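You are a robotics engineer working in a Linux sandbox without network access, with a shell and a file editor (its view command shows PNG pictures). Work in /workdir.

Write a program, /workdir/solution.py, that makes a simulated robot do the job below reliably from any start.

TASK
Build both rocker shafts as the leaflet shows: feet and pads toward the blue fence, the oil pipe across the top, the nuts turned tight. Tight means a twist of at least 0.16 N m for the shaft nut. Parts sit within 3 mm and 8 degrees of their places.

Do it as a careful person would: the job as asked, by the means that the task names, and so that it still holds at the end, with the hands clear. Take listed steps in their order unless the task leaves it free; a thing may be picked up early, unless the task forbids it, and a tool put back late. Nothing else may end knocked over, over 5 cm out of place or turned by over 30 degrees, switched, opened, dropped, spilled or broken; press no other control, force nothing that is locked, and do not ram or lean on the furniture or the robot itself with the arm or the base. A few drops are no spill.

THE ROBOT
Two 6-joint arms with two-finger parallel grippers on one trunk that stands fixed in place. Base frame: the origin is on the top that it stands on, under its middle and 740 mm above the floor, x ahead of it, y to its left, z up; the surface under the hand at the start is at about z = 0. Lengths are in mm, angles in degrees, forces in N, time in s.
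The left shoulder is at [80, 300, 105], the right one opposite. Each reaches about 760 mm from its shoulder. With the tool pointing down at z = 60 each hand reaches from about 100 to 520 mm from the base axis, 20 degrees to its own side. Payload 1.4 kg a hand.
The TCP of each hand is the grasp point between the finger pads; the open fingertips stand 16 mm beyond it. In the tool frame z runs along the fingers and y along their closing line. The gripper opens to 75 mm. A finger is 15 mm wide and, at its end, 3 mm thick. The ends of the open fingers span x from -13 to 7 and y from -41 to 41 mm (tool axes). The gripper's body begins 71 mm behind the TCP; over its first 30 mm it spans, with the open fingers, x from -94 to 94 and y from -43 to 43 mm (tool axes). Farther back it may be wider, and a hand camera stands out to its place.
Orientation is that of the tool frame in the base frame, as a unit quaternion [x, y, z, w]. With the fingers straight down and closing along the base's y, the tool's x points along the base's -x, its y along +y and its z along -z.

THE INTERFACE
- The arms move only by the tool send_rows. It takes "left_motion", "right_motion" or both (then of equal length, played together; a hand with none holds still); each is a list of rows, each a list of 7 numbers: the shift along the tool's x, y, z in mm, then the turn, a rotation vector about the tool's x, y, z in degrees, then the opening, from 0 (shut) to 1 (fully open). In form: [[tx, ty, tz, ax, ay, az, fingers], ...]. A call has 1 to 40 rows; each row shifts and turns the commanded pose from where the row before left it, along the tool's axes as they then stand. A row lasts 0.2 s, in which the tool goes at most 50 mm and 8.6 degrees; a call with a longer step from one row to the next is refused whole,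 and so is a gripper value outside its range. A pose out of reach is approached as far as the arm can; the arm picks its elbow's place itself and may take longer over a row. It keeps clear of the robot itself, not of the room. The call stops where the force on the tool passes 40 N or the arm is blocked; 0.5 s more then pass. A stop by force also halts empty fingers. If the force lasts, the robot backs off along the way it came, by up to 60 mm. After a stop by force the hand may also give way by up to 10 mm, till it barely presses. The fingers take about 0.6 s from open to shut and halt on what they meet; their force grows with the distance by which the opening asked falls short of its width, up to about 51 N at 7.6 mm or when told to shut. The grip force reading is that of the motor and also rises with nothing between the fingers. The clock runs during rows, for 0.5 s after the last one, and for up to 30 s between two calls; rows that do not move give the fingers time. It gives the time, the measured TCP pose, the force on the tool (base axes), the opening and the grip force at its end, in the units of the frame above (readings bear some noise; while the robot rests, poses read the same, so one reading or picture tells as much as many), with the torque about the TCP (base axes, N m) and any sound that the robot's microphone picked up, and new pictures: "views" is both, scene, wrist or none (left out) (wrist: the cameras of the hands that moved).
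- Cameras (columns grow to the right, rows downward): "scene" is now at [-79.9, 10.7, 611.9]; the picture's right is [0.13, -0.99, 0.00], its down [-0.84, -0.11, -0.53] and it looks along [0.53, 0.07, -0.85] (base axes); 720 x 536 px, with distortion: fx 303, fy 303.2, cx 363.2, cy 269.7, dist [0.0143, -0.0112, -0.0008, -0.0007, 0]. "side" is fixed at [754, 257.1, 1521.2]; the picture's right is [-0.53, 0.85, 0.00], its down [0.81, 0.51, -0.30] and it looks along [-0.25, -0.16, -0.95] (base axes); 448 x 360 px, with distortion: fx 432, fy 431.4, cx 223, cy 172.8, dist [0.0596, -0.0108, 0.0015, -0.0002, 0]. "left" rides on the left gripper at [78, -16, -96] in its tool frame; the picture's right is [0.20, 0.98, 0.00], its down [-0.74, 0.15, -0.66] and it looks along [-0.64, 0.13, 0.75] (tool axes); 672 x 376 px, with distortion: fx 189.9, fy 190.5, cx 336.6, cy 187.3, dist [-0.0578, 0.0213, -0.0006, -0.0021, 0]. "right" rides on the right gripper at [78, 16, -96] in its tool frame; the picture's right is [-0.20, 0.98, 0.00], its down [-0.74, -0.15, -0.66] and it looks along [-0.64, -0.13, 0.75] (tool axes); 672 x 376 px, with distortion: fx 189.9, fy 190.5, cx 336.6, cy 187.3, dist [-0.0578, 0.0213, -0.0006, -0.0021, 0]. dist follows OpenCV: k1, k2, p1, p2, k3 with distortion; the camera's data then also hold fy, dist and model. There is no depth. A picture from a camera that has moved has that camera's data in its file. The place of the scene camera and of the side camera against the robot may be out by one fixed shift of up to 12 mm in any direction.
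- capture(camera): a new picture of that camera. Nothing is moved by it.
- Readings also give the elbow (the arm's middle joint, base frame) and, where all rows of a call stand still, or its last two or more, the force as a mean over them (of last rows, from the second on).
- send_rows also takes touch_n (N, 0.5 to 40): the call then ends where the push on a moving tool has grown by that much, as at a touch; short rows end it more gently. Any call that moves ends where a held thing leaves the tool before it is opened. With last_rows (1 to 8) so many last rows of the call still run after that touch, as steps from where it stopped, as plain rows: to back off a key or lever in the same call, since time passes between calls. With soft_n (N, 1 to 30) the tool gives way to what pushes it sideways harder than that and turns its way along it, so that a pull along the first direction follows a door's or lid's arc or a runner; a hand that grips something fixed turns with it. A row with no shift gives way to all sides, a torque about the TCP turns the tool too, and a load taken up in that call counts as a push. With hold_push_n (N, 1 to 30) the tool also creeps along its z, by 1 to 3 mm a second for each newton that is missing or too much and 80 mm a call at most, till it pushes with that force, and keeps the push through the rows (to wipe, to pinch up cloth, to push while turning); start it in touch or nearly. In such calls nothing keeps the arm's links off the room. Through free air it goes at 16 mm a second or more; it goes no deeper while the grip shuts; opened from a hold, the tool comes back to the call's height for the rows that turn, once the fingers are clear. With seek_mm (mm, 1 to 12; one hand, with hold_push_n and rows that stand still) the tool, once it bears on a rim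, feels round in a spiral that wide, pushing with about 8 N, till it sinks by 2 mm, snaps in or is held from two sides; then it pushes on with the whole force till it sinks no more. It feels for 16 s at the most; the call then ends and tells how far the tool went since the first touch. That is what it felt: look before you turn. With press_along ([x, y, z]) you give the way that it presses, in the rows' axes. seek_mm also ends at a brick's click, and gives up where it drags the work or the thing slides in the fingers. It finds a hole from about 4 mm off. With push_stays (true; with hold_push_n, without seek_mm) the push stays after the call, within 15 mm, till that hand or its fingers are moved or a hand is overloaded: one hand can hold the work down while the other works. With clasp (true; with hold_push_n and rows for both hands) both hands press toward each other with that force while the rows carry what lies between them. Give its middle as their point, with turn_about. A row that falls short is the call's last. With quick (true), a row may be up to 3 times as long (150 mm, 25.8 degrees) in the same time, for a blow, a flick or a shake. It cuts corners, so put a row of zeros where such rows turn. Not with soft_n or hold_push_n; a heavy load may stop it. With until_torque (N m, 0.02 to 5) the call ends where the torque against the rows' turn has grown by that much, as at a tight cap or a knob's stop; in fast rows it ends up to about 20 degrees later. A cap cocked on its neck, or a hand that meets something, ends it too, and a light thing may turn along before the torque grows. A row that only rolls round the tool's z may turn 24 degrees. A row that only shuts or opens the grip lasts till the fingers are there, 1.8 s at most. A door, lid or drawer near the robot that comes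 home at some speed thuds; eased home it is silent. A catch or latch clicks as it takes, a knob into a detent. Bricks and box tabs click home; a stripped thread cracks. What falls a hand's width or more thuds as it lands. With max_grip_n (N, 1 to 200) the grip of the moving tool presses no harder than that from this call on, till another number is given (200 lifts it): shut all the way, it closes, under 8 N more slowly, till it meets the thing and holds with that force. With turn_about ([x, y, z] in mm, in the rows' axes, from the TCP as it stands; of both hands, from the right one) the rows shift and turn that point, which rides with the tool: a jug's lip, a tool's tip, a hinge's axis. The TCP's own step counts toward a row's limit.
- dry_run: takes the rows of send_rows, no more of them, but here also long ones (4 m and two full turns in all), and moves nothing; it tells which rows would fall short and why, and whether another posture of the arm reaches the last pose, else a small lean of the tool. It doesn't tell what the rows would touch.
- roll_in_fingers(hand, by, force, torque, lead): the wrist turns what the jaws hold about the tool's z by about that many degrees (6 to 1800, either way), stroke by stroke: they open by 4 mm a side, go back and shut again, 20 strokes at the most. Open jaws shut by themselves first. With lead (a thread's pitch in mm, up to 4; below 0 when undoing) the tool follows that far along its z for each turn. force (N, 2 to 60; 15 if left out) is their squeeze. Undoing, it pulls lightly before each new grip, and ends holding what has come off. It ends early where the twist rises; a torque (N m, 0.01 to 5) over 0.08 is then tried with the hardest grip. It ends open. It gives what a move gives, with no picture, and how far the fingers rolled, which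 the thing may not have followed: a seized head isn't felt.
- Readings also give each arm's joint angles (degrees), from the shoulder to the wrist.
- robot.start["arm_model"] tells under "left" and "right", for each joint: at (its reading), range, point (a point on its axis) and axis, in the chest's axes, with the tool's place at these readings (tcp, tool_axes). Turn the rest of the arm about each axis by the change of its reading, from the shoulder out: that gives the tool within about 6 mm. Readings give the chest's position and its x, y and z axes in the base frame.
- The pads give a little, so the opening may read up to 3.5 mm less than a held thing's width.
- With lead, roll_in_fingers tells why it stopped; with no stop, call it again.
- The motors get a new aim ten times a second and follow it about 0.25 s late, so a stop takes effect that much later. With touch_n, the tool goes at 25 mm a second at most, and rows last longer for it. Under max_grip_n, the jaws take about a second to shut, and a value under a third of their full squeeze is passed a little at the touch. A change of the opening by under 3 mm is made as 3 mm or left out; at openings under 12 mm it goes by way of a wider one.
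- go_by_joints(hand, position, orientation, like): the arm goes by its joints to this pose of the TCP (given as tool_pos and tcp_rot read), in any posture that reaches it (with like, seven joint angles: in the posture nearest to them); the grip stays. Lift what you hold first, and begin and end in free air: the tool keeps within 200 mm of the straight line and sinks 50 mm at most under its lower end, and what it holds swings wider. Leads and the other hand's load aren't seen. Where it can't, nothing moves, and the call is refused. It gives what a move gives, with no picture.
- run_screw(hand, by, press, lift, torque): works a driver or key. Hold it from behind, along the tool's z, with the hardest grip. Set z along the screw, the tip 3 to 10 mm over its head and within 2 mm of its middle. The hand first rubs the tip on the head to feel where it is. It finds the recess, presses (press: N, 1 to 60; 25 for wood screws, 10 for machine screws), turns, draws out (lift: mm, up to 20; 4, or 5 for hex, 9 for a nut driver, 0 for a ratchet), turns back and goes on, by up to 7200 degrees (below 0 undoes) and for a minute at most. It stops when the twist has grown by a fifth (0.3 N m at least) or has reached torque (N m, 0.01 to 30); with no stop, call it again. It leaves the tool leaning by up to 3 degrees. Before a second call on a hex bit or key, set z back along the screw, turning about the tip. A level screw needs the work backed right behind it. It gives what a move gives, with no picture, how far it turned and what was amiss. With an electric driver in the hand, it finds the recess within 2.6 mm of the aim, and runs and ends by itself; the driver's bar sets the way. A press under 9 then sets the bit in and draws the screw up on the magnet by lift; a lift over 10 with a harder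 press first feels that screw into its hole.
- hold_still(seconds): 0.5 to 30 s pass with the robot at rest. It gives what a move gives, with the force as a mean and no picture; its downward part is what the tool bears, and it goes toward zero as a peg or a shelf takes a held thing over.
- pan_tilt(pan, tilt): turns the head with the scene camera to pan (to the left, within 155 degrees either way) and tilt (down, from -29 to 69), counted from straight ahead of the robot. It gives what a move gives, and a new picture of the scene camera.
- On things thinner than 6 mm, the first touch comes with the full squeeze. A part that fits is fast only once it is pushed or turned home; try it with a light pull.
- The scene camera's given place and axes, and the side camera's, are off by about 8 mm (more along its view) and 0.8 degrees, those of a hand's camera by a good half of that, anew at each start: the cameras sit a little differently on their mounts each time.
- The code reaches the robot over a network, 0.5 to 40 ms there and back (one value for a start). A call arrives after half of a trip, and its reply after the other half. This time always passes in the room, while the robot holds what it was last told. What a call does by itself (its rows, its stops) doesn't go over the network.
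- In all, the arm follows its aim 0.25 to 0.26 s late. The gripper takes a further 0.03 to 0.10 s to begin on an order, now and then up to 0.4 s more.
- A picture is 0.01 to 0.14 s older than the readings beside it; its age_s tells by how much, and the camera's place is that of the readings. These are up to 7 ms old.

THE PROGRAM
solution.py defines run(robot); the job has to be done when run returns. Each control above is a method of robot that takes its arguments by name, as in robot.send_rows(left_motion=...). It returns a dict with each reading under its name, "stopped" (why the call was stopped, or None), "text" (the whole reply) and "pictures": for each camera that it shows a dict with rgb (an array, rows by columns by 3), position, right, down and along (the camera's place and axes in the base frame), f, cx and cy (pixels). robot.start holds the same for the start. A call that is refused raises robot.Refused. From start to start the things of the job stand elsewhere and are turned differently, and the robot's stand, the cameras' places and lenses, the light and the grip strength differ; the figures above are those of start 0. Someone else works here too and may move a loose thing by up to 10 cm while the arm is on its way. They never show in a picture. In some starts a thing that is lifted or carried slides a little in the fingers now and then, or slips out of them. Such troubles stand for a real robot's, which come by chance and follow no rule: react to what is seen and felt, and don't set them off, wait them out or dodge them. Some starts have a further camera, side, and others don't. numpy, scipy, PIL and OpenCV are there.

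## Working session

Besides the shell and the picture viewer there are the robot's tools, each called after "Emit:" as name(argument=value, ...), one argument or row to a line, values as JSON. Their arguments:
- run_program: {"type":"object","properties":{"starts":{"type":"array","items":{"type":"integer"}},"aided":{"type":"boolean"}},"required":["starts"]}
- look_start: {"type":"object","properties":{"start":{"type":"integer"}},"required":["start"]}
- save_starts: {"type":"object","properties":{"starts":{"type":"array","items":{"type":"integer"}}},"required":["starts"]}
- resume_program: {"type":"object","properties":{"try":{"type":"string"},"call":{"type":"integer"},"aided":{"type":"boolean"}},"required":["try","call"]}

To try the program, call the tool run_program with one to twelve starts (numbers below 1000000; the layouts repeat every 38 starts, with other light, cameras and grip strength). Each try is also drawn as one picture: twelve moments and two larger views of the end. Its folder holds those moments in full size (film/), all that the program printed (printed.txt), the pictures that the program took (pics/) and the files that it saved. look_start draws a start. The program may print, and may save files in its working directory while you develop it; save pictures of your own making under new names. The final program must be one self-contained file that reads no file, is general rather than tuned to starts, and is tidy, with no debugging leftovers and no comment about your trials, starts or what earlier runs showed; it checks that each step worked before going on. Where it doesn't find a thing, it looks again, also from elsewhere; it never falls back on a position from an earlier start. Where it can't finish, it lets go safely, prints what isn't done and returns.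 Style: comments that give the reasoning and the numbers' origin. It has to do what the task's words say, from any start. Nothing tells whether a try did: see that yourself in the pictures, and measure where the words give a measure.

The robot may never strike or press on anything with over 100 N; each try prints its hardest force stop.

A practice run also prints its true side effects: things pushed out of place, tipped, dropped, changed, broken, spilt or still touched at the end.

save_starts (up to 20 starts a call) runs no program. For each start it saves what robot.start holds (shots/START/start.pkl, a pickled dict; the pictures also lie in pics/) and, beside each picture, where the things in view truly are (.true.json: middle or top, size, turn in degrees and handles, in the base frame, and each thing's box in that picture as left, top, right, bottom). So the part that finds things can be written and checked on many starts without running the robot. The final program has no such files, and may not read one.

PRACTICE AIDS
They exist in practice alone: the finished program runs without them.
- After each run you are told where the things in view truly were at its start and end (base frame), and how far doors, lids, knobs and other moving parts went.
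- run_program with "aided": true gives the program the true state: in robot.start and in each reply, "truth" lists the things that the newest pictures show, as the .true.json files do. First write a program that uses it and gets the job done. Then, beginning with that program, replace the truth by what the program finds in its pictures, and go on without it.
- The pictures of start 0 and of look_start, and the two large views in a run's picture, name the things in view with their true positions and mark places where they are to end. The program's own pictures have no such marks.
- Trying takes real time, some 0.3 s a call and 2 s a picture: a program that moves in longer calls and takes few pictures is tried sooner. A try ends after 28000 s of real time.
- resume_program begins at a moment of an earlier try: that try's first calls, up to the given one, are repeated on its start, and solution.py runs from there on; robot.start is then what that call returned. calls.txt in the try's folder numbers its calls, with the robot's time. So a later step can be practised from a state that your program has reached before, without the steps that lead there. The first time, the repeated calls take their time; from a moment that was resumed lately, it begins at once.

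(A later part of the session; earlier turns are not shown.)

Emit:
run_program(
  starts=[277,315,245,247,267,243],
)

```text
start 277: the program ran to its end; ended at 3375 s after 1352 calls; force stops 0; side effects: none; picture: runs/040_start277/film.png
truly, at the start (base frame, mm): shaft pedestal middle [128.0, -19.0, 11.0], turned -32.0 degrees; thrust washer middle [370.0, 158.0, 14.0], turned -135.0 degrees; inlet rocker middle [775.0, 584.0, 8.0], turned -14.0 degrees; spacer sleeve middle [143.0, 237.0, 12.0], turned -176.0 degrees; inlet rocker middle [333.0, 614.0, 8.0], turned -94.0 degrees; thrust washer middle [326.0, 114.0, 14.0], turned -135.0 degrees; shaft pedestal middle [506.0, 213.0, 11.0], turned -173.0 degrees; shaft pedestal middle [251.0, 345.0, 11.0], turned 120.0 degrees; thrust washer middle [282.0, 70.0, 14.0], turned -135.0 degrees; exhaust rocker middle [392.0, 496.0, 8.0], turned 115.0 degrees; spacer sleeve middle [337.0, 401.0, 12.0], turned -92.0 degrees; exhaust rocker middle [582.0, 513.0, 8.0], turned 125.0 degrees; thrust washer middle [238.0, 26.0, 14.0], turned -135.0 degrees; shaft pedestal middle [189.0, 446.0, 11.0], turned 168.0 degrees; oil pipe middle [266.0, 498.0, 12.0], turned -32.0 degrees; shaft nut middle [613.0, 561.0, 8.0], turned 51.0 degrees
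truly, at the end (base frame, mm): shaft pedestal middle [482.0, 388.0, 51.0], turned -135.0 degrees; thrust washer middle [477.0, 392.0, 64.0], turned -180.0 degrees; inlet rocker middle [484.0, 397.0, 114.0], turned -136.0 degrees; spacer sleeve middle [385.0, 301.0, 94.0], turned -119.0 degrees; inlet rocker middle [484.0, 397.0, 74.0], turned -135.0 degrees; thrust washer middle [385.0, 300.0, 124.0], turned -166.0 degrees; shaft pedestal middle [390.0, 296.0, 137.0], turned -136.0 degrees; shaft pedestal middle [390.0, 296.0, 51.0], turned -136.0 degrees; thrust washer middle [477.0, 392.0, 124.0], turned -150.0 degrees; exhaust rocker middle [389.0, 303.0, 74.0], turned -135.0 degrees; spacer sleeve middle [477.0, 393.0, 94.0], turned -107.0 degrees; exhaust rocker middle [389.0, 303.0, 114.0], turned -136.0 degrees; thrust washer middle [386.0, 300.0, 64.0], turned 165.0 degrees; shaft pedestal middle [481.0, 388.0, 137.0], turned -136.0 degrees; oil pipe middle [430.0, 347.0, 161.0], turned 45.0 degrees; shaft nut middle [477.0, 392.0, 166.0], turned -4.0 degrees
Trying again, as the right arm was stopped: stopped in row 21 (right hand): the held thing left the tool; the commanded pose is now the measured one.
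Trying again, as no inlet rocker is in sight.
Trying again, as the fingers met something beside the washer.
Trying again, as the fingers missed the washer.
Trying again, as the fingers missed the washer.
A nut is tight, at 0.47 N m.
A nut is tight, at 0.35 N m.

start 315: the program ran to its end; ended at 3177 s after 1334 calls; force stops 0; side effects: none; picture: runs/040_start315/film.png
truly, at the start (base frame, mm): shaft pedestal middle [128.0, -19.0, 11.0], turned -32.0 degrees; thrust washer middle [370.0, 158.0, 14.0], turned -135.0 degrees; inlet rocker middle [775.0, 584.0, 8.0], turned -14.0 degrees; spacer sleeve middle [143.0, 237.0, 12.0], turned -176.0 degrees; inlet rocker middle [333.0, 614.0, 8.0], turned -94.0 degrees; thrust washer middle [326.0, 114.0, 14.0], turned -135.0 degrees; shaft pedestal middle [506.0, 213.0, 11.0], turned -173.0 degrees; shaft pedestal middle [251.0, 345.0, 11.0], turned 120.0 degrees; thrust washer middle [282.0, 70.0, 14.0], turned -135.0 degrees; exhaust rocker middle [392.0, 496.0, 8.0], turned 115.0 degrees; spacer sleeve middle [337.0, 401.0, 12.0], turned -92.0 degrees; exhaust rocker middle [582.0, 513.0, 8.0], turned 125.0 degrees; thrust washer middle [238.0, 26.0, 14.0], turned -135.0 degrees; shaft pedestal middle [189.0, 446.0, 11.0], turned 168.0 degrees; oil pipe middle [266.0, 498.0, 12.0], turned -32.0 degrees; shaft nut middle [613.0, 561.0, 8.0], turned 51.0 degrees
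truly, at the end (base frame, mm): shaft pedestal middle [481.0, 388.0, 51.0], turned -135.0 degrees; thrust washer middle [477.0, 392.0, 124.0], turned 180.0 degrees; inlet rocker middle [484.0, 397.0, 114.0], turned -136.0 degrees; spacer sleeve middle [477.0, 392.0, 94.0], turned -27.0 degrees; inlet rocker middle [484.0, 397.0, 74.0], turned -138.0 degrees; thrust washer middle [385.0, 300.0, 124.0], turned -45.0 degrees; shaft pedestal middle [481.0, 388.0, 137.0], turned -135.0 degrees; shaft pedestal middle [390.0, 297.0, 51.0], turned -134.0 degrees; thrust washer middle [385.0, 301.0, 64.0], turned -30.0 degrees; exhaust rocker middle [389.0, 303.0, 74.0], turned -135.0 degrees; spacer sleeve middle [386.0, 301.0, 94.0], turned -67.0 degrees; exhaust rocker middle [389.0, 303.0, 114.0], turned -136.0 degrees; thrust washer middle [478.0, 393.0, 64.0], turned -14.0 degrees; shaft pedestal middle [390.0, 296.0, 137.0], turned -136.0 degrees; oil pipe middle [432.0, 348.0, 161.0], turned 45.0 degrees; shaft nut middle [477.0, 392.0, 166.0], turned -3.0 degrees
Trying again, as the pedestal isn't where it was.
Trying again, as the left arm was stopped: stopped in row 9 (left hand): the held thing left the tool; the commanded pose is now the measured one.
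Trying again, as the left arm was stopped: stopped in row 6 (left hand): the held thing left the tool; the commanded pose is now the measured one.
A nut is tight, at 0.37 N m.
A nut is tight, at 0.33 N m.

start 245: the program ran to its end; ended at 2706 s after 1120 calls; force stops 0; side effects: none; picture: runs/040_start245/film.png
truly, at the start (base frame, mm): shaft pedestal middle [432.0, 55.0, 11.0], turned 46.0 degrees; thrust washer middle [299.0, -54.0, 14.0], turned -135.0 degrees; inlet rocker middle [222.0, 347.0, 8.0], turned 94.0 degrees; spacer sleeve middle [361.0, -65.0, 12.0], turned -179.0 degrees; inlet rocker middle [551.0, 294.0, 8.0], turned -57.0 degrees; thrust washer middle [255.0, -98.0, 14.0], turned -135.0 degrees; shaft pedestal middle [277.0, -233.0, 11.0], turned 61.0 degrees; shaft pedestal middle [367.0, -151.0, 11.0], turned 47.0 degrees; thrust washer middle [211.0, -142.0, 14.0], turned -135.0 degrees; exhaust rocker middle [525.0, 567.0, 8.0], turned -115.0 degrees; spacer sleeve middle [110.0, 59.0, 12.0], turned 62.0 degrees; exhaust rocker middle [685.0, 349.0, 8.0], turned -175.0 degrees; thrust washer middle [168.0, -186.0, 14.0], turned -135.0 degrees; shaft pedestal middle [160.0, 224.0, 11.0], turned -37.0 degrees; oil pipe middle [591.0, 152.0, 12.0], turned 57.0 degrees; shaft nut middle [542.0, 401.0, 8.0], turned -158.0 degrees
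truly, at the end (base frame, mm): shaft pedestal middle [319.0, 84.0, 137.0], turned -136.0 degrees; thrust washer middle [315.0, 88.0, 124.0], turned -107.0 degrees; inlet rocker middle [413.0, 185.0, 114.0], turned -136.0 degrees; spacer sleeve middle [315.0, 88.0, 94.0], turned 148.0 degrees; inlet rocker middle [414.0, 185.0, 74.0], turned -136.0 degrees; thrust washer middle [406.0, 180.0, 124.0], turned -75.0 degrees; shaft pedestal middle [411.0, 176.0, 51.0], turned -134.0 degrees; shaft pedestal middle [319.0, 84.0, 51.0], turned -135.0 degrees; thrust washer middle [315.0, 89.0, 64.0], turned -45.0 degrees; exhaust rocker middle [319.0, 90.0, 74.0], turned -136.0 degrees; spacer sleeve middle [407.0, 180.0, 94.0], turned -179.0 degrees; exhaust rocker middle [318.0, 91.0, 114.0], turned -138.0 degrees; thrust washer middle [407.0, 180.0, 64.0], turned -30.0 degrees; shaft pedestal middle [411.0, 176.0, 137.0], turned -136.0 degrees; oil pipe middle [361.0, 135.0, 161.0], turned 45.0 degrees; shaft nut middle [407.0, 180.0, 166.0], turned 115.0 degrees
Trying again, as the sleeve isn't where it was.
Trying again, as the pedestal isn't where it was.
A nut is tight, at 0.53 N m.
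A nut is tight, at 0.36 N m.

start 247: the program ran to its end; ended at 2761 s after 1133 calls; force stops 2, the hardest at 40 N; side effects: none; picture: runs/040_start247/film.png
truly, at the start (base frame, mm): shaft pedestal middle [483.0, 23.0, 11.0], turned 76.0 degrees; thrust washer middle [370.0, 16.0, 14.0], turned -135.0 degrees; inlet rocker middle [525.0, 393.0, 8.0], turned -23.0 degrees; spacer sleeve middle [135.0, -54.0, 12.0], turned -63.0 degrees; inlet rocker middle [313.0, 273.0, 8.0], turned 73.0 degrees; thrust washer middle [326.0, -28.0, 14.0], turned -135.0 degrees; shaft pedestal middle [110.0, 108.0, 11.0], turned 177.0 degrees; shaft pedestal middle [426.0, -98.0, 11.0], turned -163.0 degrees; thrust washer middle [282.0, -71.0, 14.0], turned -135.0 degrees; exhaust rocker middle [754.0, 337.0, 8.0], turned -90.0 degrees; spacer sleeve middle [91.0, 9.0, 12.0], turned -78.0 degrees; exhaust rocker middle [579.0, 523.0, 8.0], turned -135.0 degrees; thrust washer middle [238.0, -115.0, 14.0], turned -135.0 degrees; shaft pedestal middle [205.0, 314.0, 11.0], turned 83.0 degrees; oil pipe middle [579.0, 120.0, 12.0], turned -126.0 degrees; shaft nut middle [489.0, 113.0, 8.0], turned -155.0 degrees
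truly, at the end (base frame, mm): shaft pedestal middle [390.0, 155.0, 51.0], turned -135.0 degrees; thrust washer middle [385.0, 159.0, 124.0], turned -106.0 degrees; inlet rocker middle [484.0, 256.0, 114.0], turned -135.0 degrees; spacer sleeve middle [478.0, 251.0, 94.0], turned 63.0 degrees; inlet rocker middle [484.0, 256.0, 74.0], turned -134.0 degrees; thrust washer middle [478.0, 251.0, 64.0], turned 156.0 degrees; shaft pedestal middle [482.0, 247.0, 137.0], turned -136.0 degrees; shaft pedestal middle [482.0, 247.0, 51.0], turned -136.0 degrees; thrust washer middle [477.0, 251.0, 124.0], turned 1.0 degrees; exhaust rocker middle [389.0, 161.0, 114.0], turned -135.0 degrees; spacer sleeve middle [386.0, 159.0, 94.0], turned 12.0 degrees; exhaust rocker middle [389.0, 161.0, 74.0], turned -135.0 degrees; thrust washer middle [385.0, 159.0, 64.0], turned -47.0 degrees; shaft pedestal middle [389.0, 155.0, 137.0], turned -135.0 degrees; oil pipe middle [431.0, 205.0, 161.0], turned -135.0 degrees; shaft nut middle [385.0, 159.0, 166.0], turned 59.0 degrees
Trying again, as the pedestal isn't where it was.
Trying again, as the exhaust rocker isn't where it was.
Trying again, as the left arm was stopped: stopped in row 3 (left hand): the force on the tool passed its limit at 40 N (the readings are from after the stop); the commanded pose is now the measured one.
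Trying again, as the nut has slid in the fingers.
A nut is tight, at 0.46 N m.
A nut is tight, at 0.37 N m.

start 267: the program ran to its end; ended at 2750 s after 1129 calls; force stops 1, the hardest at 40 N; side effects: none; picture: runs/040_start267/film.png
truly, at the start (base frame, mm): shaft pedestal middle [263.0, 140.0, 11.0], turned 119.0 degrees; thrust washer middle [450.0, -127.0, 14.0], turned -90.0 degrees; inlet rocker middle [271.0, 421.0, 8.0], turned -134.0 degrees; spacer sleeve middle [117.0, -102.0, 12.0], turned 88.0 degrees; inlet rocker middle [526.0, 52.0, 8.0], turned 22.0 degrees; thrust washer middle [450.0, -189.0, 14.0], turned -90.0 degrees; shaft pedestal middle [347.0, -238.0, 11.0], turned -149.0 degrees; shaft pedestal middle [234.0, -265.0, 11.0], turned -22.0 degrees; thrust washer middle [450.0, -251.0, 14.0], turned -90.0 degrees; exhaust rocker middle [126.0, 75.0, 8.0], turned 126.0 degrees; spacer sleeve middle [659.0, -108.0, 12.0], turned 68.0 degrees; exhaust rocker middle [290.0, 287.0, 8.0], turned 167.0 degrees; thrust washer middle [450.0, -313.0, 14.0], turned -90.0 degrees; shaft pedestal middle [605.0, -270.0, 11.0], turned -88.0 degrees; oil pipe middle [264.0, -35.0, 12.0], turned 70.0 degrees; shaft nut middle [490.0, -49.0, 8.0], turned 14.0 degrees
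truly, at the end (base frame, mm): shaft pedestal middle [366.0, -15.0, 51.0], turned -90.0 degrees; thrust washer middle [360.0, -15.0, 124.0], turned -60.0 degrees; inlet rocker middle [361.0, 123.0, 74.0], turned -91.0 degrees; spacer sleeve middle [360.0, 115.0, 94.0], turned -124.0 degrees; inlet rocker middle [361.0, 124.0, 114.0], turned -89.0 degrees; thrust washer middle [360.0, 115.0, 124.0], turned -90.0 degrees; shaft pedestal middle [366.0, 115.0, 51.0], turned -91.0 degrees; shaft pedestal middle [366.0, 115.0, 137.0], turned -89.0 degrees; thrust washer middle [360.0, 115.0, 64.0], turned -16.0 degrees; exhaust rocker middle [361.0, -11.0, 114.0], turned -93.0 degrees; spacer sleeve middle [360.0, -15.0, 94.0], turned 22.0 degrees; exhaust rocker middle [361.0, -11.0, 74.0], turned -90.0 degrees; thrust washer middle [360.0, -15.0, 64.0], turned -156.0 degrees; shaft pedestal middle [366.0, -15.0, 137.0], turned -90.0 degrees; oil pipe middle [359.0, 50.0, 161.0], turned 90.0 degrees; shaft nut middle [360.0, 115.0, 166.0], turned -78.0 degrees
Trying again, as the washer didn't go over the stud.
Trying again, as the right arm was stopped: stopped in row 1 (right hand): the force on the tool passed its limit at 40 N (the readings are from after the stop); the commanded pose is now the measured one.
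A nut is tight, at 0.39 N m.
A nut is tight, at 0.45 N m.

start 243: the program ran to its end; ended at 2247 s after 955 calls; force stops 0; side effects: none; picture: runs/040_start243/film.png
truly, at the start (base frame, mm): shaft pedestal middle [541.0, -174.0, 11.0], turned -180.0 degrees; thrust washer middle [400.0, -77.0, 14.0], turned -90.0 degrees; inlet rocker middle [51.0, 123.0, 8.0], turned -76.0 degrees; spacer sleeve middle [314.0, -106.0, 12.0], turned 132.0 degrees; inlet rocker middle [266.0, 326.0, 8.0], turned -39.0 degrees; thrust washer middle [400.0, -139.0, 14.0], turned -90.0 degrees; shaft pedestal middle [513.0, 29.0, 11.0], turned -133.0 degrees; shaft pedestal middle [192.0, -361.0, 11.0], turned -118.0 degrees; thrust washer middle [400.0, -201.0, 14.0], turned -90.0 degrees; exhaust rocker middle [132.0, 463.0, 8.0], turned 155.0 degrees; spacer sleeve middle [131.0, -149.0, 12.0], turned -170.0 degrees; exhaust rocker middle [400.0, 317.0, 8.0], turned 105.0 degrees; thrust washer middle [400.0, -263.0, 14.0], turned -90.0 degrees; shaft pedestal middle [507.0, -344.0, 11.0], turned -96.0 degrees; oil pipe middle [176.0, 39.0, 12.0], turned 52.0 degrees; shaft nut middle [227.0, 421.0, 8.0], turned -90.0 degrees
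truly, at the end (base frame, mm): shaft pedestal middle [316.0, 165.0, 137.0], turned -92.0 degrees; thrust washer middle [310.0, 165.0, 64.0], turned -135.0 degrees; inlet rocker middle [311.0, 173.0, 114.0], turned -90.0 degrees; spacer sleeve middle [310.0, 165.0, 94.0], turned 118.0 degrees; inlet rocker middle [311.0, 173.0, 74.0], turned -90.0 degrees; thrust washer middle [310.0, 165.0, 124.0], turned -150.0 degrees; shaft pedestal middle [316.0, 165.0, 51.0], turned -89.0 degrees; shaft pedestal middle [316.0, 35.0, 137.0], turned -89.0 degrees; thrust washer middle [310.0, 35.0, 124.0], turned -45.0 degrees; exhaust rocker middle [311.0, 39.0, 114.0], turned -89.0 degrees; spacer sleeve middle [310.0, 35.0, 94.0], turned -34.0 degrees; exhaust rocker middle [311.0, 39.0, 74.0], turned -91.0 degrees; thrust washer middle [310.0, 35.0, 64.0], turned -75.0 degrees; shaft pedestal middle [316.0, 35.0, 51.0], turned -89.0 degrees; oil pipe middle [309.0, 100.0, 161.0], turned 90.0 degrees; shaft nut middle [310.0, 35.0, 166.0], turned -80.0 degrees
A nut is tight, at 0.37 N m.
A nut is tight, at 0.40 N m.
```

```bash
cd /workdir/runs; for r in 040_start247 040_start267; do echo == $r; grep -n -B9 -A3 "force on the tool" $r/notes.txt | grep -v "found" | cut -c1-190; done; echo == 277; grep -B7 -A1 -E "TROUBLE the fingers" 040_start277/notes.txt | grep -v found | cut -c1-190
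```

```text
== 040_start247
292- 432 p104   fixture [0. 0. 0. 0. 0. 0.] 0.00 0
293- 432 p104 examine exhaust rocker [697.5 389.7   0. ] 71.89 at [707.9 388.    0. ] lean 0.00 yaw -80.17 [8.2 0.  0. ]
296- 432 p104 plan exhaust rocker [None]
297- 432 p104   shift 6.66 left [707.9 388. ] lean 0.00 tool [-0.7  0.1 -0.8] at [-3.7 -5.5 20.7] skew [ 5.3  1.9 25.6] gap 70.00 to [395.4 408.9   0. ] lean 0.00
298- 435 p105   see exhaust rocker [ 0.9 -0.2  1.   0.   0.1 -0.   6.9  0.1 -1.2] 0.79 colour 0.00
299- 438 p106   see exhaust rocker [ 0.2 -0.1  0.   0.   0.  -0.   0.4 -0.1  0. ] 0.04 colour False
300- 438 p106 TROUBLE the exhaust rocker isn't where it was
301: 439 p106 STOP stopped (left hand): the force on the tool passed its limit at 40 N (the readings are from after the stop); the commanded pose is now the measured one
--
308- 459 p112   fixture [0. 0. 0. 0. 0. 0.] 0.00 0
309- 459 p112 lookout left 0.77 175.90
310- 461 p113   fixture [ 0.1 -1.9  0.2 -0.   0.   0. ] 0.47 106
311- 461 p113 examine exhaust rocker [688.4 387.2   0. ] 70.24 at [710.9 386.8   0. ] lean 0.00 yaw -80.67 [8.1 0.  0. ]
314- 461 p113 plan exhaust rocker [None]
315- 461 p113   shift 9.98 left [710.9 386.8] lean 0.00 tool [-0.7 -0.2 -0.7] at [ 3.5 -6.5 22.5] skew [ 12.8  -0.  -36.9] gap 54.00 to [187.3  19.    0. ] lean 0.00
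316- 464 p114   see exhaust rocker [ 0.7  0.1  0.6 -0.   0.1  0.   0.1  4.9  4. ] 0.78 colour 0.00
317: 466 p114 STOP stopped in row 3 (left hand): the force on the tool passed its limit at 40 N (the readings are from after the stop); the commanded pose is now the measured one
318: 467 p114 TROUBLE the left arm was stopped: stopped in row 3 (left hand): the force on the tool passed its limit at 40 N (the readings are from after the stop); the commanded pose is now
== 040_start267
183- 251 p64  lookout right 0.70 173.53
184- 254 p65    fixture [0.1 0.3 1.2 0.1 0.1 0.2] 0.65 130
185- 254 p65    seated washer 62.00 [ 0.3  0.   0.3 -0. ] 0.72 20 colour 0.00
186- 254 p65  SNAP 254 3 clock [722.8]
187- 254 p65  plan washer [26, 26, 26]
188- 254 p65    chosen 26.00 right [ 473.9 -309.1] pitch 30 heading -0.00 to [359.4  -5.4] 14.77 drop 36.10
189- 258 p66    see washer [-0.1  0.  -0.3 -0.  -0.1  0.   0.4 -3.6  0. ] 0.73 colour 0.00
190- 263 p67    see washer [ 0.7  0.2  0.2 -0.   0.   0.   0.2 -1.4  0. ] 0.66 colour False
191- 263 p67    grasp off [-1.  -2.7 -6.3  0.5 -0.3 -0.5]
192: 264 p67  STOP stopped in row 1 (right hand): the force on the tool passed its limit at 40 N (the readings are from after the stop); the commanded pose is now the measured one
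193: 265 p67  TROUBLE the right arm was stopped: stopped in row 1 (right hand): the force on the tool passed its limit at 40 N (the readings are from after the stop); the commanded pose is n
== 277
 672 p187   fixture [ 0.2  0.2  0.5  0.  -0.   0.1] 0.61 136
 672 p187   seated washer 122.00 [ 0.6  0.  -0.7 -0. ] 0.86 20 colour 0.00
 672 p187 SNAP 672 11 clock [1850.6]
 672 p187 plan washer [26]
 672 p187   chosen 26.00 left [326.1 142.2] pitch 25 heading -0.00 to [397.1 304.5] 0.41 drop 0.00
 675 p188   see washer [ 0.1  0.   0.3 -0.   0.   0.  -0.6 -0.5 -0. ] 0.80 colour 0.00
 678 p189   see washer [ 0.   0.1 -0.  -0.   0.   0.   0.1 -0.5 -0. ] 0.75 colour False
 678 p189 TROUBLE the fingers met something beside the washer
--
 701 p196 plan washer [26]
 701 p196   chosen 26.00 left [325.4 142.2] pitch 25 heading -0.00 to [397.1 304.5] 0.41 drop 0.00
 704 p197   see washer [ 0.1  0.   0.2  0.   0.  -0.  -1.5 -2.  -0. ] 0.76 colour 0.00
 708 p198   see washer [ 0.1 -0.1  0.   0.  -0.  -0.   0.4 -0.2 -0. ] 0.80 colour False
 708 p198   grasp off [-1.6 -3.8 -5.1  0.4  0.1 -0.7]
 709 p198   gap 4.10
 709 p198 TROUBLE the fingers missed the washer
--
 738 p208 plan washer [26]
 738 p208   chosen 26.00 left [329.1 139.8] pitch 25 heading -0.00 to [397.1 304.5] 0.41 drop 0.00
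 741 p209   see washer [-0.1 -0.  -0.2 -0.  -0.   0.   0.7  4.   0. ] 0.77 colour 0.00
 747 p210   see washer [-0.   0.2 -0.1 -0.   0.   0.   1.  -0.3  0. ] 0.65 colour False
 747 p210   grasp off [-2.1  2.1 -4.1  0.4 -0.1 -0.1]
 748 p210   gap 0.00
 748 p210 TROUBLE the fingers missed the washer
```

```bash
cd /workdir/dev; export OMP_NUM_THREADS=1; cat calls.py; cat sh.py; python calls.py ../runs/040_start267 256 266; python calls.py ../runs/040_start277 674 679;  python calls.py ../runs/040_start277 703 710; python calls.py ../runs/040_start277 741 748; python calls.py ../runs/040_start247 433 440;python calls.py ../runs/040_start247 462 468
```

```text
from lib import *
C=pickle.load(open(sys.argv[1]+'/log.pkl','rb'))['calls']
a,b=(int(sys.argv[2]),int(sys.argv[3])) if len(sys.argv)>2 else (0,9999)
import re
for c in C:
    if not a<=c['n']<=b or c['name']=='capture': continue
    o=c['out']; extra=[l for l in o['text'].split('\n') if not re.match(r'(left_|right_|clock|chest|head)',l)]
    s=f"{c['n']} {c['name'][:4]} t={o['clock']}"
    if 'cmds' in c: s+=f" {c['h'][0]} n={len(c['cmds'])} lag {np.round(c['cmds'][-1]-c['motors'],1)} q {np.round(c['motors']).astype(int)} F {o[c['h']+'_wrist_force']}"
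    print(s,' | '.join(extra)[:400])
# show logged pictures: sh.py run "[idx]" cols scale [crop]
from lib import *
L=pickle.load(open(sys.argv[1]+'/log.pkl','rb'))['log']
if len(sys.argv)<3: print([(i,l['tag']) for i,l in enumerate(L)]); sys.exit()
idx=eval(sys.argv[2]); sc=float(sys.argv[4]); x0,x1,y0,y1=eval(sys.argv[5]) if len(sys.argv)>5 else (0,720,0,536); ims=[]
for i in idx:
    l=L[i]; im=unpack(l)['pic']['rgb']; px=l.get('px',np.zeros((0,2)))
    if 'mask' in l: im=np.where(logview(l).mask[...,None]>0,im//2+np.array([50,0,0],np.uint8),im)
    if l['cam']!='scene': im=im[::-1,::-1]; px=np.array([671,375])-px
    ims.append(draw_px(im[y0:y1,x0:x1],px-[x0,y0],sc))
mont(ims,int(sys.argv[3]),labels=[f"{i} {L[i]['tag']}" for i in idx])
256 send t=734.4 right joints allow a turn about the tool's z of: [70.0, -170.0]
257 send t=736.7 r n=49 lag [-0.5  0.8  0.7  0.1  0.7  0.5] q [ 5 29 85 58 27 58] F [-2.0, -0.2, 0.1] right joints allow a turn about the tool's z of: [50.0, -180.0]
259 send t=739.5 r n=10 lag [-0.5  1.5  1.1 -2.  -0.6 -0.1] q [ 4 31 91 50 27 57] F [-0.7, 1.9, 7.3] right joints allow a turn about the tool's z of: [60.0, -180.0]
260 send t=740.6 r n=3 lag [-0.4  2.3  1.7 -3.8 -0.5  0.7] q [ 4 31 91 50 27 57] F [1.7, 2.3, 10.9] right joints allow a turn about the tool's z of: [60.0, -180.0]
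261 send t=741.7 r n=3 lag [-0.4  3.   2.3 -5.6 -0.4  0.7] q [ 4 31 90 50 27 57] F [-3.2, 2.6, 12.8] right joints allow a turn about the tool's z of: [60.0, -180.0]
262 send t=742.8 r n=3 lag [-0.5  3.8  2.6 -7.  -0.7  1. ] q [ 4 31 91 49 28 57] F [-1.3, 3.9, 18.6] right joints allow a turn about the tool's z of: [60.0, -180.0]
264 send t=743.9 right joints allow a turn about the tool's z of: [60.0, -180.0] | stops so far: 1, the hardest at 40 N | stopped in row 1 (right hand): the force on the tool passed its limit at 40 N (the readings are from after the stop); the commanded pose is now the measured one
265 go_b t=744.6 r n=2 lag [-0.3  3.9  1.7 -2.7 -2.8  0.9] q [ 4 31 92 45 30 57] F [-0.2, 0.3, 1.3] stops so far: 1, the hardest at 40 N
266 go_b t=745.3 stops so far: 1, the hardest at 40 N
674 send t=1858.8 l n=26 lag [-0.5 -0.8  1.2 -0.9 -0.6 -0.7] q [-36  -3 122  42 -14 -31] F [2.5, -1.8, 0.4] left joints allow a turn about the tool's z of: [160.0, -90.0]
676 send t=1861.5 l n=10 lag [ 0.2  1.6  1.9 -3.2  0.2  0.1] q [-35   1 127  34 -14 -30] F [-2.9, 1.0, 12.4] left joints allow a turn about the tool's z of: [160.0, -90.0]
677 send t=1862.7 l n=3 lag [ 0.1  2.8  2.7 -5.8  0.  -1. ] q [-35   1 128  33 -14 -30] F [-5.4, 2.8, 18.7] left joints allow a turn about the tool's z of: [160.0, -90.0]
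679 go_b t=1863.6 
703 send t=1959.0 l n=28 lag [ 0.5 -1.   1.  -0.7  0.8  0.9] q [-25   3 116  52  23  65] F [3.8, -2.2, 1.1] left joints allow a turn about the tool's z of: [50.0, -200.0]
705 send t=1961.7 l n=10 lag [-0.2  1.3  1.3 -2.1 -0.5  0.1] q [-27   6 122  43  23  63] F [0.9, 1.8, 9.6] left joints allow a turn about the tool's z of: [50.0, -190.0]
706 send t=1962.9 l n=3 lag [-0.2  2.1  1.9 -4.  -0.8  1. ] q [-27   6 122  43  23  63] F [-0.9, 2.5, 13.0] left joints allow a turn about the tool's z of: [50.0, -190.0]
707 send t=1964.0 l n=3 lag [-0.1  2.8  2.5 -5.7 -1.1  1.7] q [-27   6 122  43  23  63] F [-3.3, 2.4, 17.2] left joints allow a turn about the tool's z of: [50.0, -190.0]
709 send t=1965.7 l n=2 lag [-0.3  2.7  2.1 -0.8  0.7  0.4] q [-27   6 123  38  21  64] F [-1.8, 2.0, 12.5] left joints allow a turn about the tool's z of: [50.0, -190.0]
710 go_b t=1966.5 
742 send t=2091.8 l n=10 lag [ 0.4  0.8  1.6 -2.1 -0.4  0.7] q [-37  15 111  60 -25 -96] F [-1.3, -1.0, 7.0] left joints allow a turn about the tool's z of: [220.0, -20.0]
743 send t=2093.0 l n=3 lag [ 0.3  0.8  2.5 -3.7 -0.3  0.5] q [-37  15 112  60 -25 -95] F [-1.1, -2.5, 10.8] left joints allow a turn about the tool's z of: [220.0, -20.0]
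744 send t=2094.1 l n=3 lag [ 0.2  1.5  2.2 -3.9 -0.3  0.3] q [-37  14 113  58 -25 -95] F [-1.7, -1.4, 12.0] left joints allow a turn about the tool's z of: [220.0, -20.0]
745 send t=2095.2 l n=3 lag [ 0.2  2.6  1.8 -4.6 -0.2  0.2] q [-37  14 113  58 -25 -95] F [-3.8, 1.0, 13.7] left joints allow a turn about the tool's z of: [220.0, -20.0]
746 send t=2096.3 l n=3 lag [ 0.2  3.5  1.6 -5.4 -0.1  0.2] q [-37  14 113  59 -25 -95] F [-6.1, 1.6, 17.2] left joints allow a turn about the tool's z of: [220.0, -20.0]
748 send t=2098.0 l n=2 lag [ 0.3  3.   2.1 -3.5  1.2 -0.5] q [-37  15 112  57 -26 -95] F [-2.6, -0.6, 14.9] left joints allow a turn about the tool's z of: [220.0, -20.0]
433 send t=1052.4 l n=2 lag [ 0.4 -1.2 -0.3  0.2 -0.4 -0.2] q [ 12  44  45  63 -15 -29] F [1.9, 0.2, -0.6] left joints allow a turn about the tool's z of: [150.0, -90.0]
434 send t=1057.8 l n=24 lag [-0.3  1.4 -0.9 -0.5  0.8  0.6] q [11 62 29 51 24 40] F [1.3, 0.6, 1.7] left joints allow a turn about the tool's z of: [70.0, -10.0]
436 send t=1060.8 l n=11 lag [-0.4  2.5 -1.5 -0.4  0.2  0.6] q [11 66 30 46 25 41] F [-7.0, 0.1, 3.1] left joints allow a turn about the tool's z of: [70.0, -10.0]
437 send t=1061.9 l n=3 lag [-0.6  7.5 -7.7  6.8 -0.7  0.5] q [11 66 27 44 26 41] F [-31.2, -4.8, 1.8] left joints allow a turn about the tool's z of: [70.0, 0.0]
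439 go_b t=1062.6 stops so far: 1, the hardest at 40 N | stopped (left hand): the force on the tool passed its limit at 40 N (the readings are from after the stop); the commanded pose is now the measured one
440 send t=1063.5 l n=2 lag [-0.2 -1.8 -0.2 -1.  -0.4  0.1] q [11 68 27 45 26 41] F [9.7, 3.4, 0.2] left joints allow a turn about the tool's z of: [70.0, -10.0] | stops so far: 1, the hardest at 40 N
462 send t=1164.4 l n=2 lag [ 0.3 -1.8  1.1 -0.7  0.9  0.8] q [14 56 35 69 37 62] F [10.7, 2.3, 2.5] left joints allow a turn about the tool's z of: [50.0, -10.0] | stops so far: 1, the hardest at 40 N
463 send t=1172.4 l n=36 lag [-0.3 -0.9  0.4 -0.7 -0.8 -0.6] q [  0  61  36  50 -32 -57] F [8.6, -0.1, 1.7] left joints allow a turn about the tool's z of: [10.0, -60.0] | stops so far: 1, the hardest at 40 N
465 send t=1175.6 l n=12 lag [ 0.6  1.3  1.  -0.3  0.5  0.1] q [  1  68  28  49 -35 -61] F [-2.7, -1.7, 2.9] left joints allow a turn about the tool's z of: [0.0, -50.0] | stops so far: 1, the hardest at 40 N
466 send t=1177.2 left joints allow a turn about the tool's z of: [0.0, -50.0] | stops so far: 2, the hardest at 40 N | stopped in row 3 (left hand): the force on the tool passed its limit at 40 N (the readings are from after the stop); the commanded pose is now the measured one
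467 go_b t=1177.9 l n=3 lag [ 0.6  3.4 -3.3  3.9  1.2  1.2] q [  1  67  28  47 -35 -61] F [-6.2, 1.5, -1.5] stops so far: 2, the hardest at 40 N
468 go_b t=1178.7 stops so far: 2, the hardest at 40 N
```

```bash
cd /workdir/dev; export OMP_NUM_THREADS=1; python sh.py ../runs/040_start277 "[188,189,197,198,209,210]" 3 2 "(200,470,100,376)"; cp ../v/m.png ../v/a.png; python sh.py ../runs/040_start247 "[105,106,114]" 2 1.3;  cp ../v/m.png ../v/b.png; cat ../src/c_parts.py | sed -n 1,192p
```

```text
# ----------------------------------------------------------------------------
# The parts, measured from hand camera pictures. A part's origin is the middle of its bore's lower
# end (the pipe's: midway between its eyes), and in its place it has the fixture's axes.
# ----------------------------------------------------------------------------
PITCHES = (*range(5, 50, 5), 48)    # beyond that the camera would touch the bench


class Hold:
    """A way to hold a part; tool is the tool's pose in the part's frame."""

    def __init__(self, x, y, toe, heading, off, pitch, width):
        heading = heading + off
        self.pitch, self.width, self.toe, self.middle = pitch, width, toe, np.array([x, y, toe + 6, 1])
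        self.awkward = 0.1 * abs(off)
        rot = attitude(heading, pitch)
        # The fingers' lowest corner lies so far behind (x, y) that the pads are centred on it.
        corner = np.array([x, y, toe]) - (8 - 0.22 * pitch) * turn(2, heading)[:, 0]
        self.tool = pose(rot, corner - rot @ (FINGER_FACE, 0, FINGER_Z[0]))

    def rolled(self, angle, z):
        """The same hold on a round bar that runs along x at the height z, turned about it."""
        hold, swing = copy(self), pose(at=(0, 0, z)) @ pose(turn(0, angle)) @ pose(at=(0, 0, -z))
        hold.tool, hold.middle = swing @ self.tool, swing @ self.middle
        hold.pitch, hold.awkward = 180 - lean_of(hold.tool), 0.15 * abs(angle)
        return hold

    def at(self, frames):
        """The tool's poses for a part that lies at frames; the fingertips stay over the bench."""
        tools = frames @ self.tool
        tools[..., 2, 3] += np.maximum(0, -self.toe - frames[..., 2, 3])
        return tools


class Kind:
    """period: the turn after which it looks the same (0 for round parts).

    discs (x, y, radius, top) cover it from above. A grip is (x, y, heading, play, width): the
    fingers close across the heading, which may be off by play before they touch the part elsewhere.
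    toe is the fingertips' height over the part's underside. pinches (x, y, z, heading, roll, width)
    are all the lines along which fingers could close on it, if only to shift it on the bench.
    downs are its directions that may point down after a fall, unless it looks upright again.
    """

    def __init__(self, name, height, period, toe, discs, grips, pinches, downs):
        self.name, self.height, self.period = name, height, period
        self.middle = max(height / 2, toe + 5)
        self.turns = np.arange(0, 360, period or 15)
        self.seatings = dict.fromkeys(self.turns, 0)    # the yaws in which it may go on, and their cost
        self.holds = [Hold(x, y, toe, heading, off, pitch, width) for x, y, heading, play, width in grips
                      for off in np.unique(np.linspace(-play, play, 5)) for pitch in PITCHES]
        self.discs, self.pinches, self.shape = np.array(discs, float), np.array(pinches, float), Shape()
        self.bores, self.face = [], np.zeros((0, 3))    # face: points on its top, to read its colour at
        self.balls = np.array([(x + u, y + v, z, size) for x, y, radius, top in self.discs
                               for size in [min(4, top / 2)] for z in {size, top - size}
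                               for u, v in circle(0, 0, radius - size, 8 if radius > 9 else 1 + 3 * (radius > 5))])
        self.centre = (self.balls[:, :3].min(0) + self.balls[:, :3].max(0)) / 2
        self.radius = (norm(self.balls[:, :3] - self.centre, axis=1) + self.balls[:, 3]).max()
        self.rests = []         # its poses with the centre over the origin
        for down in [(0, 0, -1), *downs]:
            rest = pose(Rotation.align_vectors([(0, 0, -1)], [down])[0].as_matrix()) @ pose(at=-self.centre)
            self.rests.append(shifted(rest, (0, 0, -lowest(rest, self.balls))))

    def blocks(self, frame):
        """Posts that cover it, however it lies."""
        x, y, radius, top = self.discs.T
        cos, sin = abs(frame[2, 2]), norm(frame[2, :2])
        return [post(u, v, r + sin * h, w + cos * h + sin * r)
                for (u, v, w), r, h in zip(place(frame, np.c_[x, y, top / 2]), radius, top / 2)]

    def gaps(self, balls):
        """How far balls of its own frame keep from it; below 0 inside."""
        x, y, radius, top = self.discs.T
        side = np.hypot(balls[..., :1] - x, balls[..., 1:2] - y) - radius
        return corner_gap(side, np.abs(balls[..., 2:3] - top / 2) - top / 2).min(-1) - balls[..., 3]

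    def ring(self, x, outer, bore, low, high, arcs=((0, 360),)):
        for start, end in arcs:
            self.shape.arc(x, 0, high, outer, (end - start) // 15, start, end)
            self.shape.arc(x, 0, low, outer, (end - start) // 24, start, end)
        for z in (low, high):
            self.shape.arc(x, 0, z, bore, 16)
        self.shape.rod((x, 0, low), (x, 0, high), outer + 0.25, int((high - low) / 4) + 1)
        self.shape.prism(circle(x, 0, outer, 24), low, high)
        self.bores.append((x, bore))
        self.face = np.vstack([self.face, np.c_[circle(x, 0, 0.4 * bore + 0.6 * outer), np.full(16, high)]])

    def wall(self, a, b, low, high, count):
        self.shape.line((*a, high), (*b, high), count)
        self.shape.line((*a, low), (*b, low), (count + 1) // 2)


def make_round(name, outer, height, toe):
    kind = Kind(name, height, 0, toe, [(0, 0, outer, height)], [(0, 0, 0, 0, 2 * outer)],
                [(0, 0, height / 2, 0, 0, 2 * outer)], [(0, 1, 0)])
    kind.ring(0, outer - 0.15, 10.3, 0.3, height - 0.3)
    return kind


def make_pedestal():
    kind = Kind("pedestal", 22, 360, 5,
                [(0, 0, 17, 22), (-9, 20, 9, 22), (9, 20, 9, 22), (0, 20, 9, 22),
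                 (-19, 25.4, 4, 22), (19, 25.4, 4, 22)],
                [(0, 0, 90, 10, 34), (0, 0, 270, 12, 34), (0, 6, 0, 0, 46.4), (0, 6, 180, 0, 46.4)],
                [(0, 0, 11, 90, 0, 34), (0, 6, 11, 0, 0, 46.4)], [(0, 1, 0), (1, -0.25, 0)])
    kind.ring(0, 16.75, 10.45, 0.2, 21.9, ((135, 405),))
    kind.shape.prism([(-22.9, 21.7), (22.9, 21.7), (22.9, 29.4), (-22.9, 29.4)], 0, 21.9)
    kind.shape.prism([(-12.9, 12), (12.9, 12), (17.1, 21.7), (-17.1, 21.7)], 0, 21.9)
    kind.wall((-22.9, 29.4), (22.9, 29.4), 0, 21.9, 12)
    for s in (-1, 1):
        outline = [(s * 12.9, 12), (s * 17.1, 21.7), (s * 22.9, 21.7), (s * 22.9, 29.4)]
        for a, b in zip(outline, outline[1:]):
            kind.wall(a, b, 0, 21.9, 2)
        for corner in outline[2:]:
            kind.shape.line((*corner, 0), (*corner, 21.9), 3)
    return kind


def make_rocker(name, length):
    pad = 8 - length
    kind = Kind(name, 16, 360, 3.5,
                [(0, 0, 17, 16), (-22, 0, 9.5, 15), (-34, 0, 8, 15), (pad, 5.5, 9.5, 15), (22, 0, 9, 15),
                 (36, 0, 8, 16), (36, -12, 7, 15), (36, 15, 5, 13)],
                [(0, 0, 0, 25, 34), (0, 0, 180, 25, 34)],
                [(0, 0, 8, heading, 0, 34) for heading in (-20, 0, 20)]
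                + [(-34, 0, 8, 0, 0, 15), (pad, 5.5, 8, 0, 0, 17.5), (22, 0, 8, 0, 0, 17),
                   (-22, 0, 8, 0, 90, 13), (0, 0, 8, 0, 90, 16)], [(0, 0, 1), (0, 1, 0), (-0.1, -1, 0)])
    # Straight ahead of an arm the wrist may lack a few degrees; then it goes on askew and is set true.
    kind.seatings = {yaw: 2.5 * abs(yaw) for yaw in range(-9, 10, 3)}
    kind.ring(0, 16.7, 10.3, 0.3, 15.7, ((42, 138), (222, 318)))
    shape = kind.shape
    shape.prism([(-length, -3.6), (-12, -10.5), (-12, 10.5), (-length, 3.6)], 1.5, 14.2)
    shape.prism([(12, -10.7), (29, -6.8), (29, 6.8), (12, 10.7)], 1.5, 14.2)
    shape.prism(circle(pad, 6.2, 7.9), 1.5, 14.2)
    shape.prism([(29, -7), (43, -7), (43, 7), (29, 7)], 1.5, 14.2)
    kind.face = np.array([(x, y, 14.2) for x in np.linspace(pad, 26, 12) for y in (-2, 2) if abs(x) > 17])
    kind.wall((-length, -3.6), (-13, -10.4), 1.5, 14.2, 12)
    kind.wall((-13, 10.4), (pad + 9, 6.2), 1.5, 14.2, 8)
    kind.wall((-length, -3.6), (-length, 6.2), 1.5, 14.2, 2)
    for z in (1.5, 14.2):
        shape.arc(pad, 6.2, z, 7.9, 8, 0, 180)
    shape.line((-length, -3.6, 1.5), (-length, -3.6, 14.2), 3)
    for s in (-1, 1):
        kind.wall((13, s * 10.5), (26, s * 7.4), 1.5, 14.2, 4)
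    shape.rod((36, -5, 8), (36, 6, 8), 6.8, 3)      # the adjuster's boss, and its screw
    shape.rod((36, 8, 8), (36, 17, 8), 3.9, 3)
    for y in (-18, 20.3):
        shape.line((34, y, 8), (38, y, 8), 2)
    return kind


def make_pipe():
    kind = Kind("pipe", 8, 180, 10,
                [(s * x, 0, r, top) for s in (-1, 1) for x, r, top in (
                    (65, 14, 8), (47, 5, 8), (38, 5, 9), (29, 5, 17), (20, 5, 24), (12, 5, 24), (4, 5, 24))],
                [(0, 0, 0, 0, 8)],
                [(x, 0, z, 0, roll, 8) for x, z in ((0, 19.5), (42, 4)) for roll in range(0, 180, 20)]
                + [(65, 0, 4, heading, 0, 27.5) for heading in (-40, -20, 0, 20, 40)], [(0, 0.81, 0.59)])
    # Straight ahead of an arm, the wrist can only bring the pipe to the studs leaning toward the fence.
    kind.holds += [hold.rolled(angle, 19.5) for hold in kind.holds[1:7] for angle in (-30, -15, 15, 30)]
    kind.middle = 19.5
    kind.shape.rod((-19, 0, 19.5), (19, 0, 19.5), 4, 10)
    for s in (-1, 1):
        kind.ring(s * 65, 13.6, 6.65, 0.3, 7.7)
        kind.shape.prism([(s * 44 + u, v) for u, v in ((-9, -3), (9, -3), (9, 3), (-9, 3))], 1, 6)
        kind.shape.rod((s * 50, 0, 4), (s * 37, 0, 4), 4, 3)
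        kind.shape.rod((s * 33, 0, 6.2), (s * 23, 0, 17.3), 4, 3)
    return kind


def make_nut():
    kind = Kind("nut", 15, 60, 4, [(0, 0, 11.5, 15)], [(0, 0, 0, 0, 19)], [(0, 0, 8, 0, 0, 19), (0, 0, 8, 30, 0, 22)],
                [(0, 1, 0.12), (0, 0, 1)])
    corners = circle(0, 0, 10.9, 6)
    kind.shape.prism(corners, 0, 15)
    kind.bores, kind.face = [(0, 5.55)], np.c_[circle(0, 0, 7.8), np.full(16, 15)]
    for z in (0, 15):
        kind.shape.arc(0, 0, z, 5.55, 12)
    kind.shape.arc(0, 0, 0.6, 11.2, 14)             # the flange
    for a, b in zip(corners, np.roll(corners, 1, 0)):
        kind.shape.line((*a, 15), (*b, 15), 4)
        kind.shape.line((*a, 2), (*a, 15), 2)
    return kind


PEDESTAL, PIPE, NUT = make_pedestal(), make_pipe(), make_nut()
INLET, EXHAUST = make_rocker("inlet rocker", 59.6), make_rocker("exhaust rocker", 51.6)
WASHER, SLEEVE = make_round("washer", 16, 4, -4), make_round("sleeve", 14, 24, 6)
KINDS = (PEDESTAL, INLET, EXHAUST, WASHER, SLEEVE, PIPE, NUT)
ROCKERS = (INLET, EXHAUST)
RACK_Z = 12.0       # the washers lie on the ridges of a rack
```

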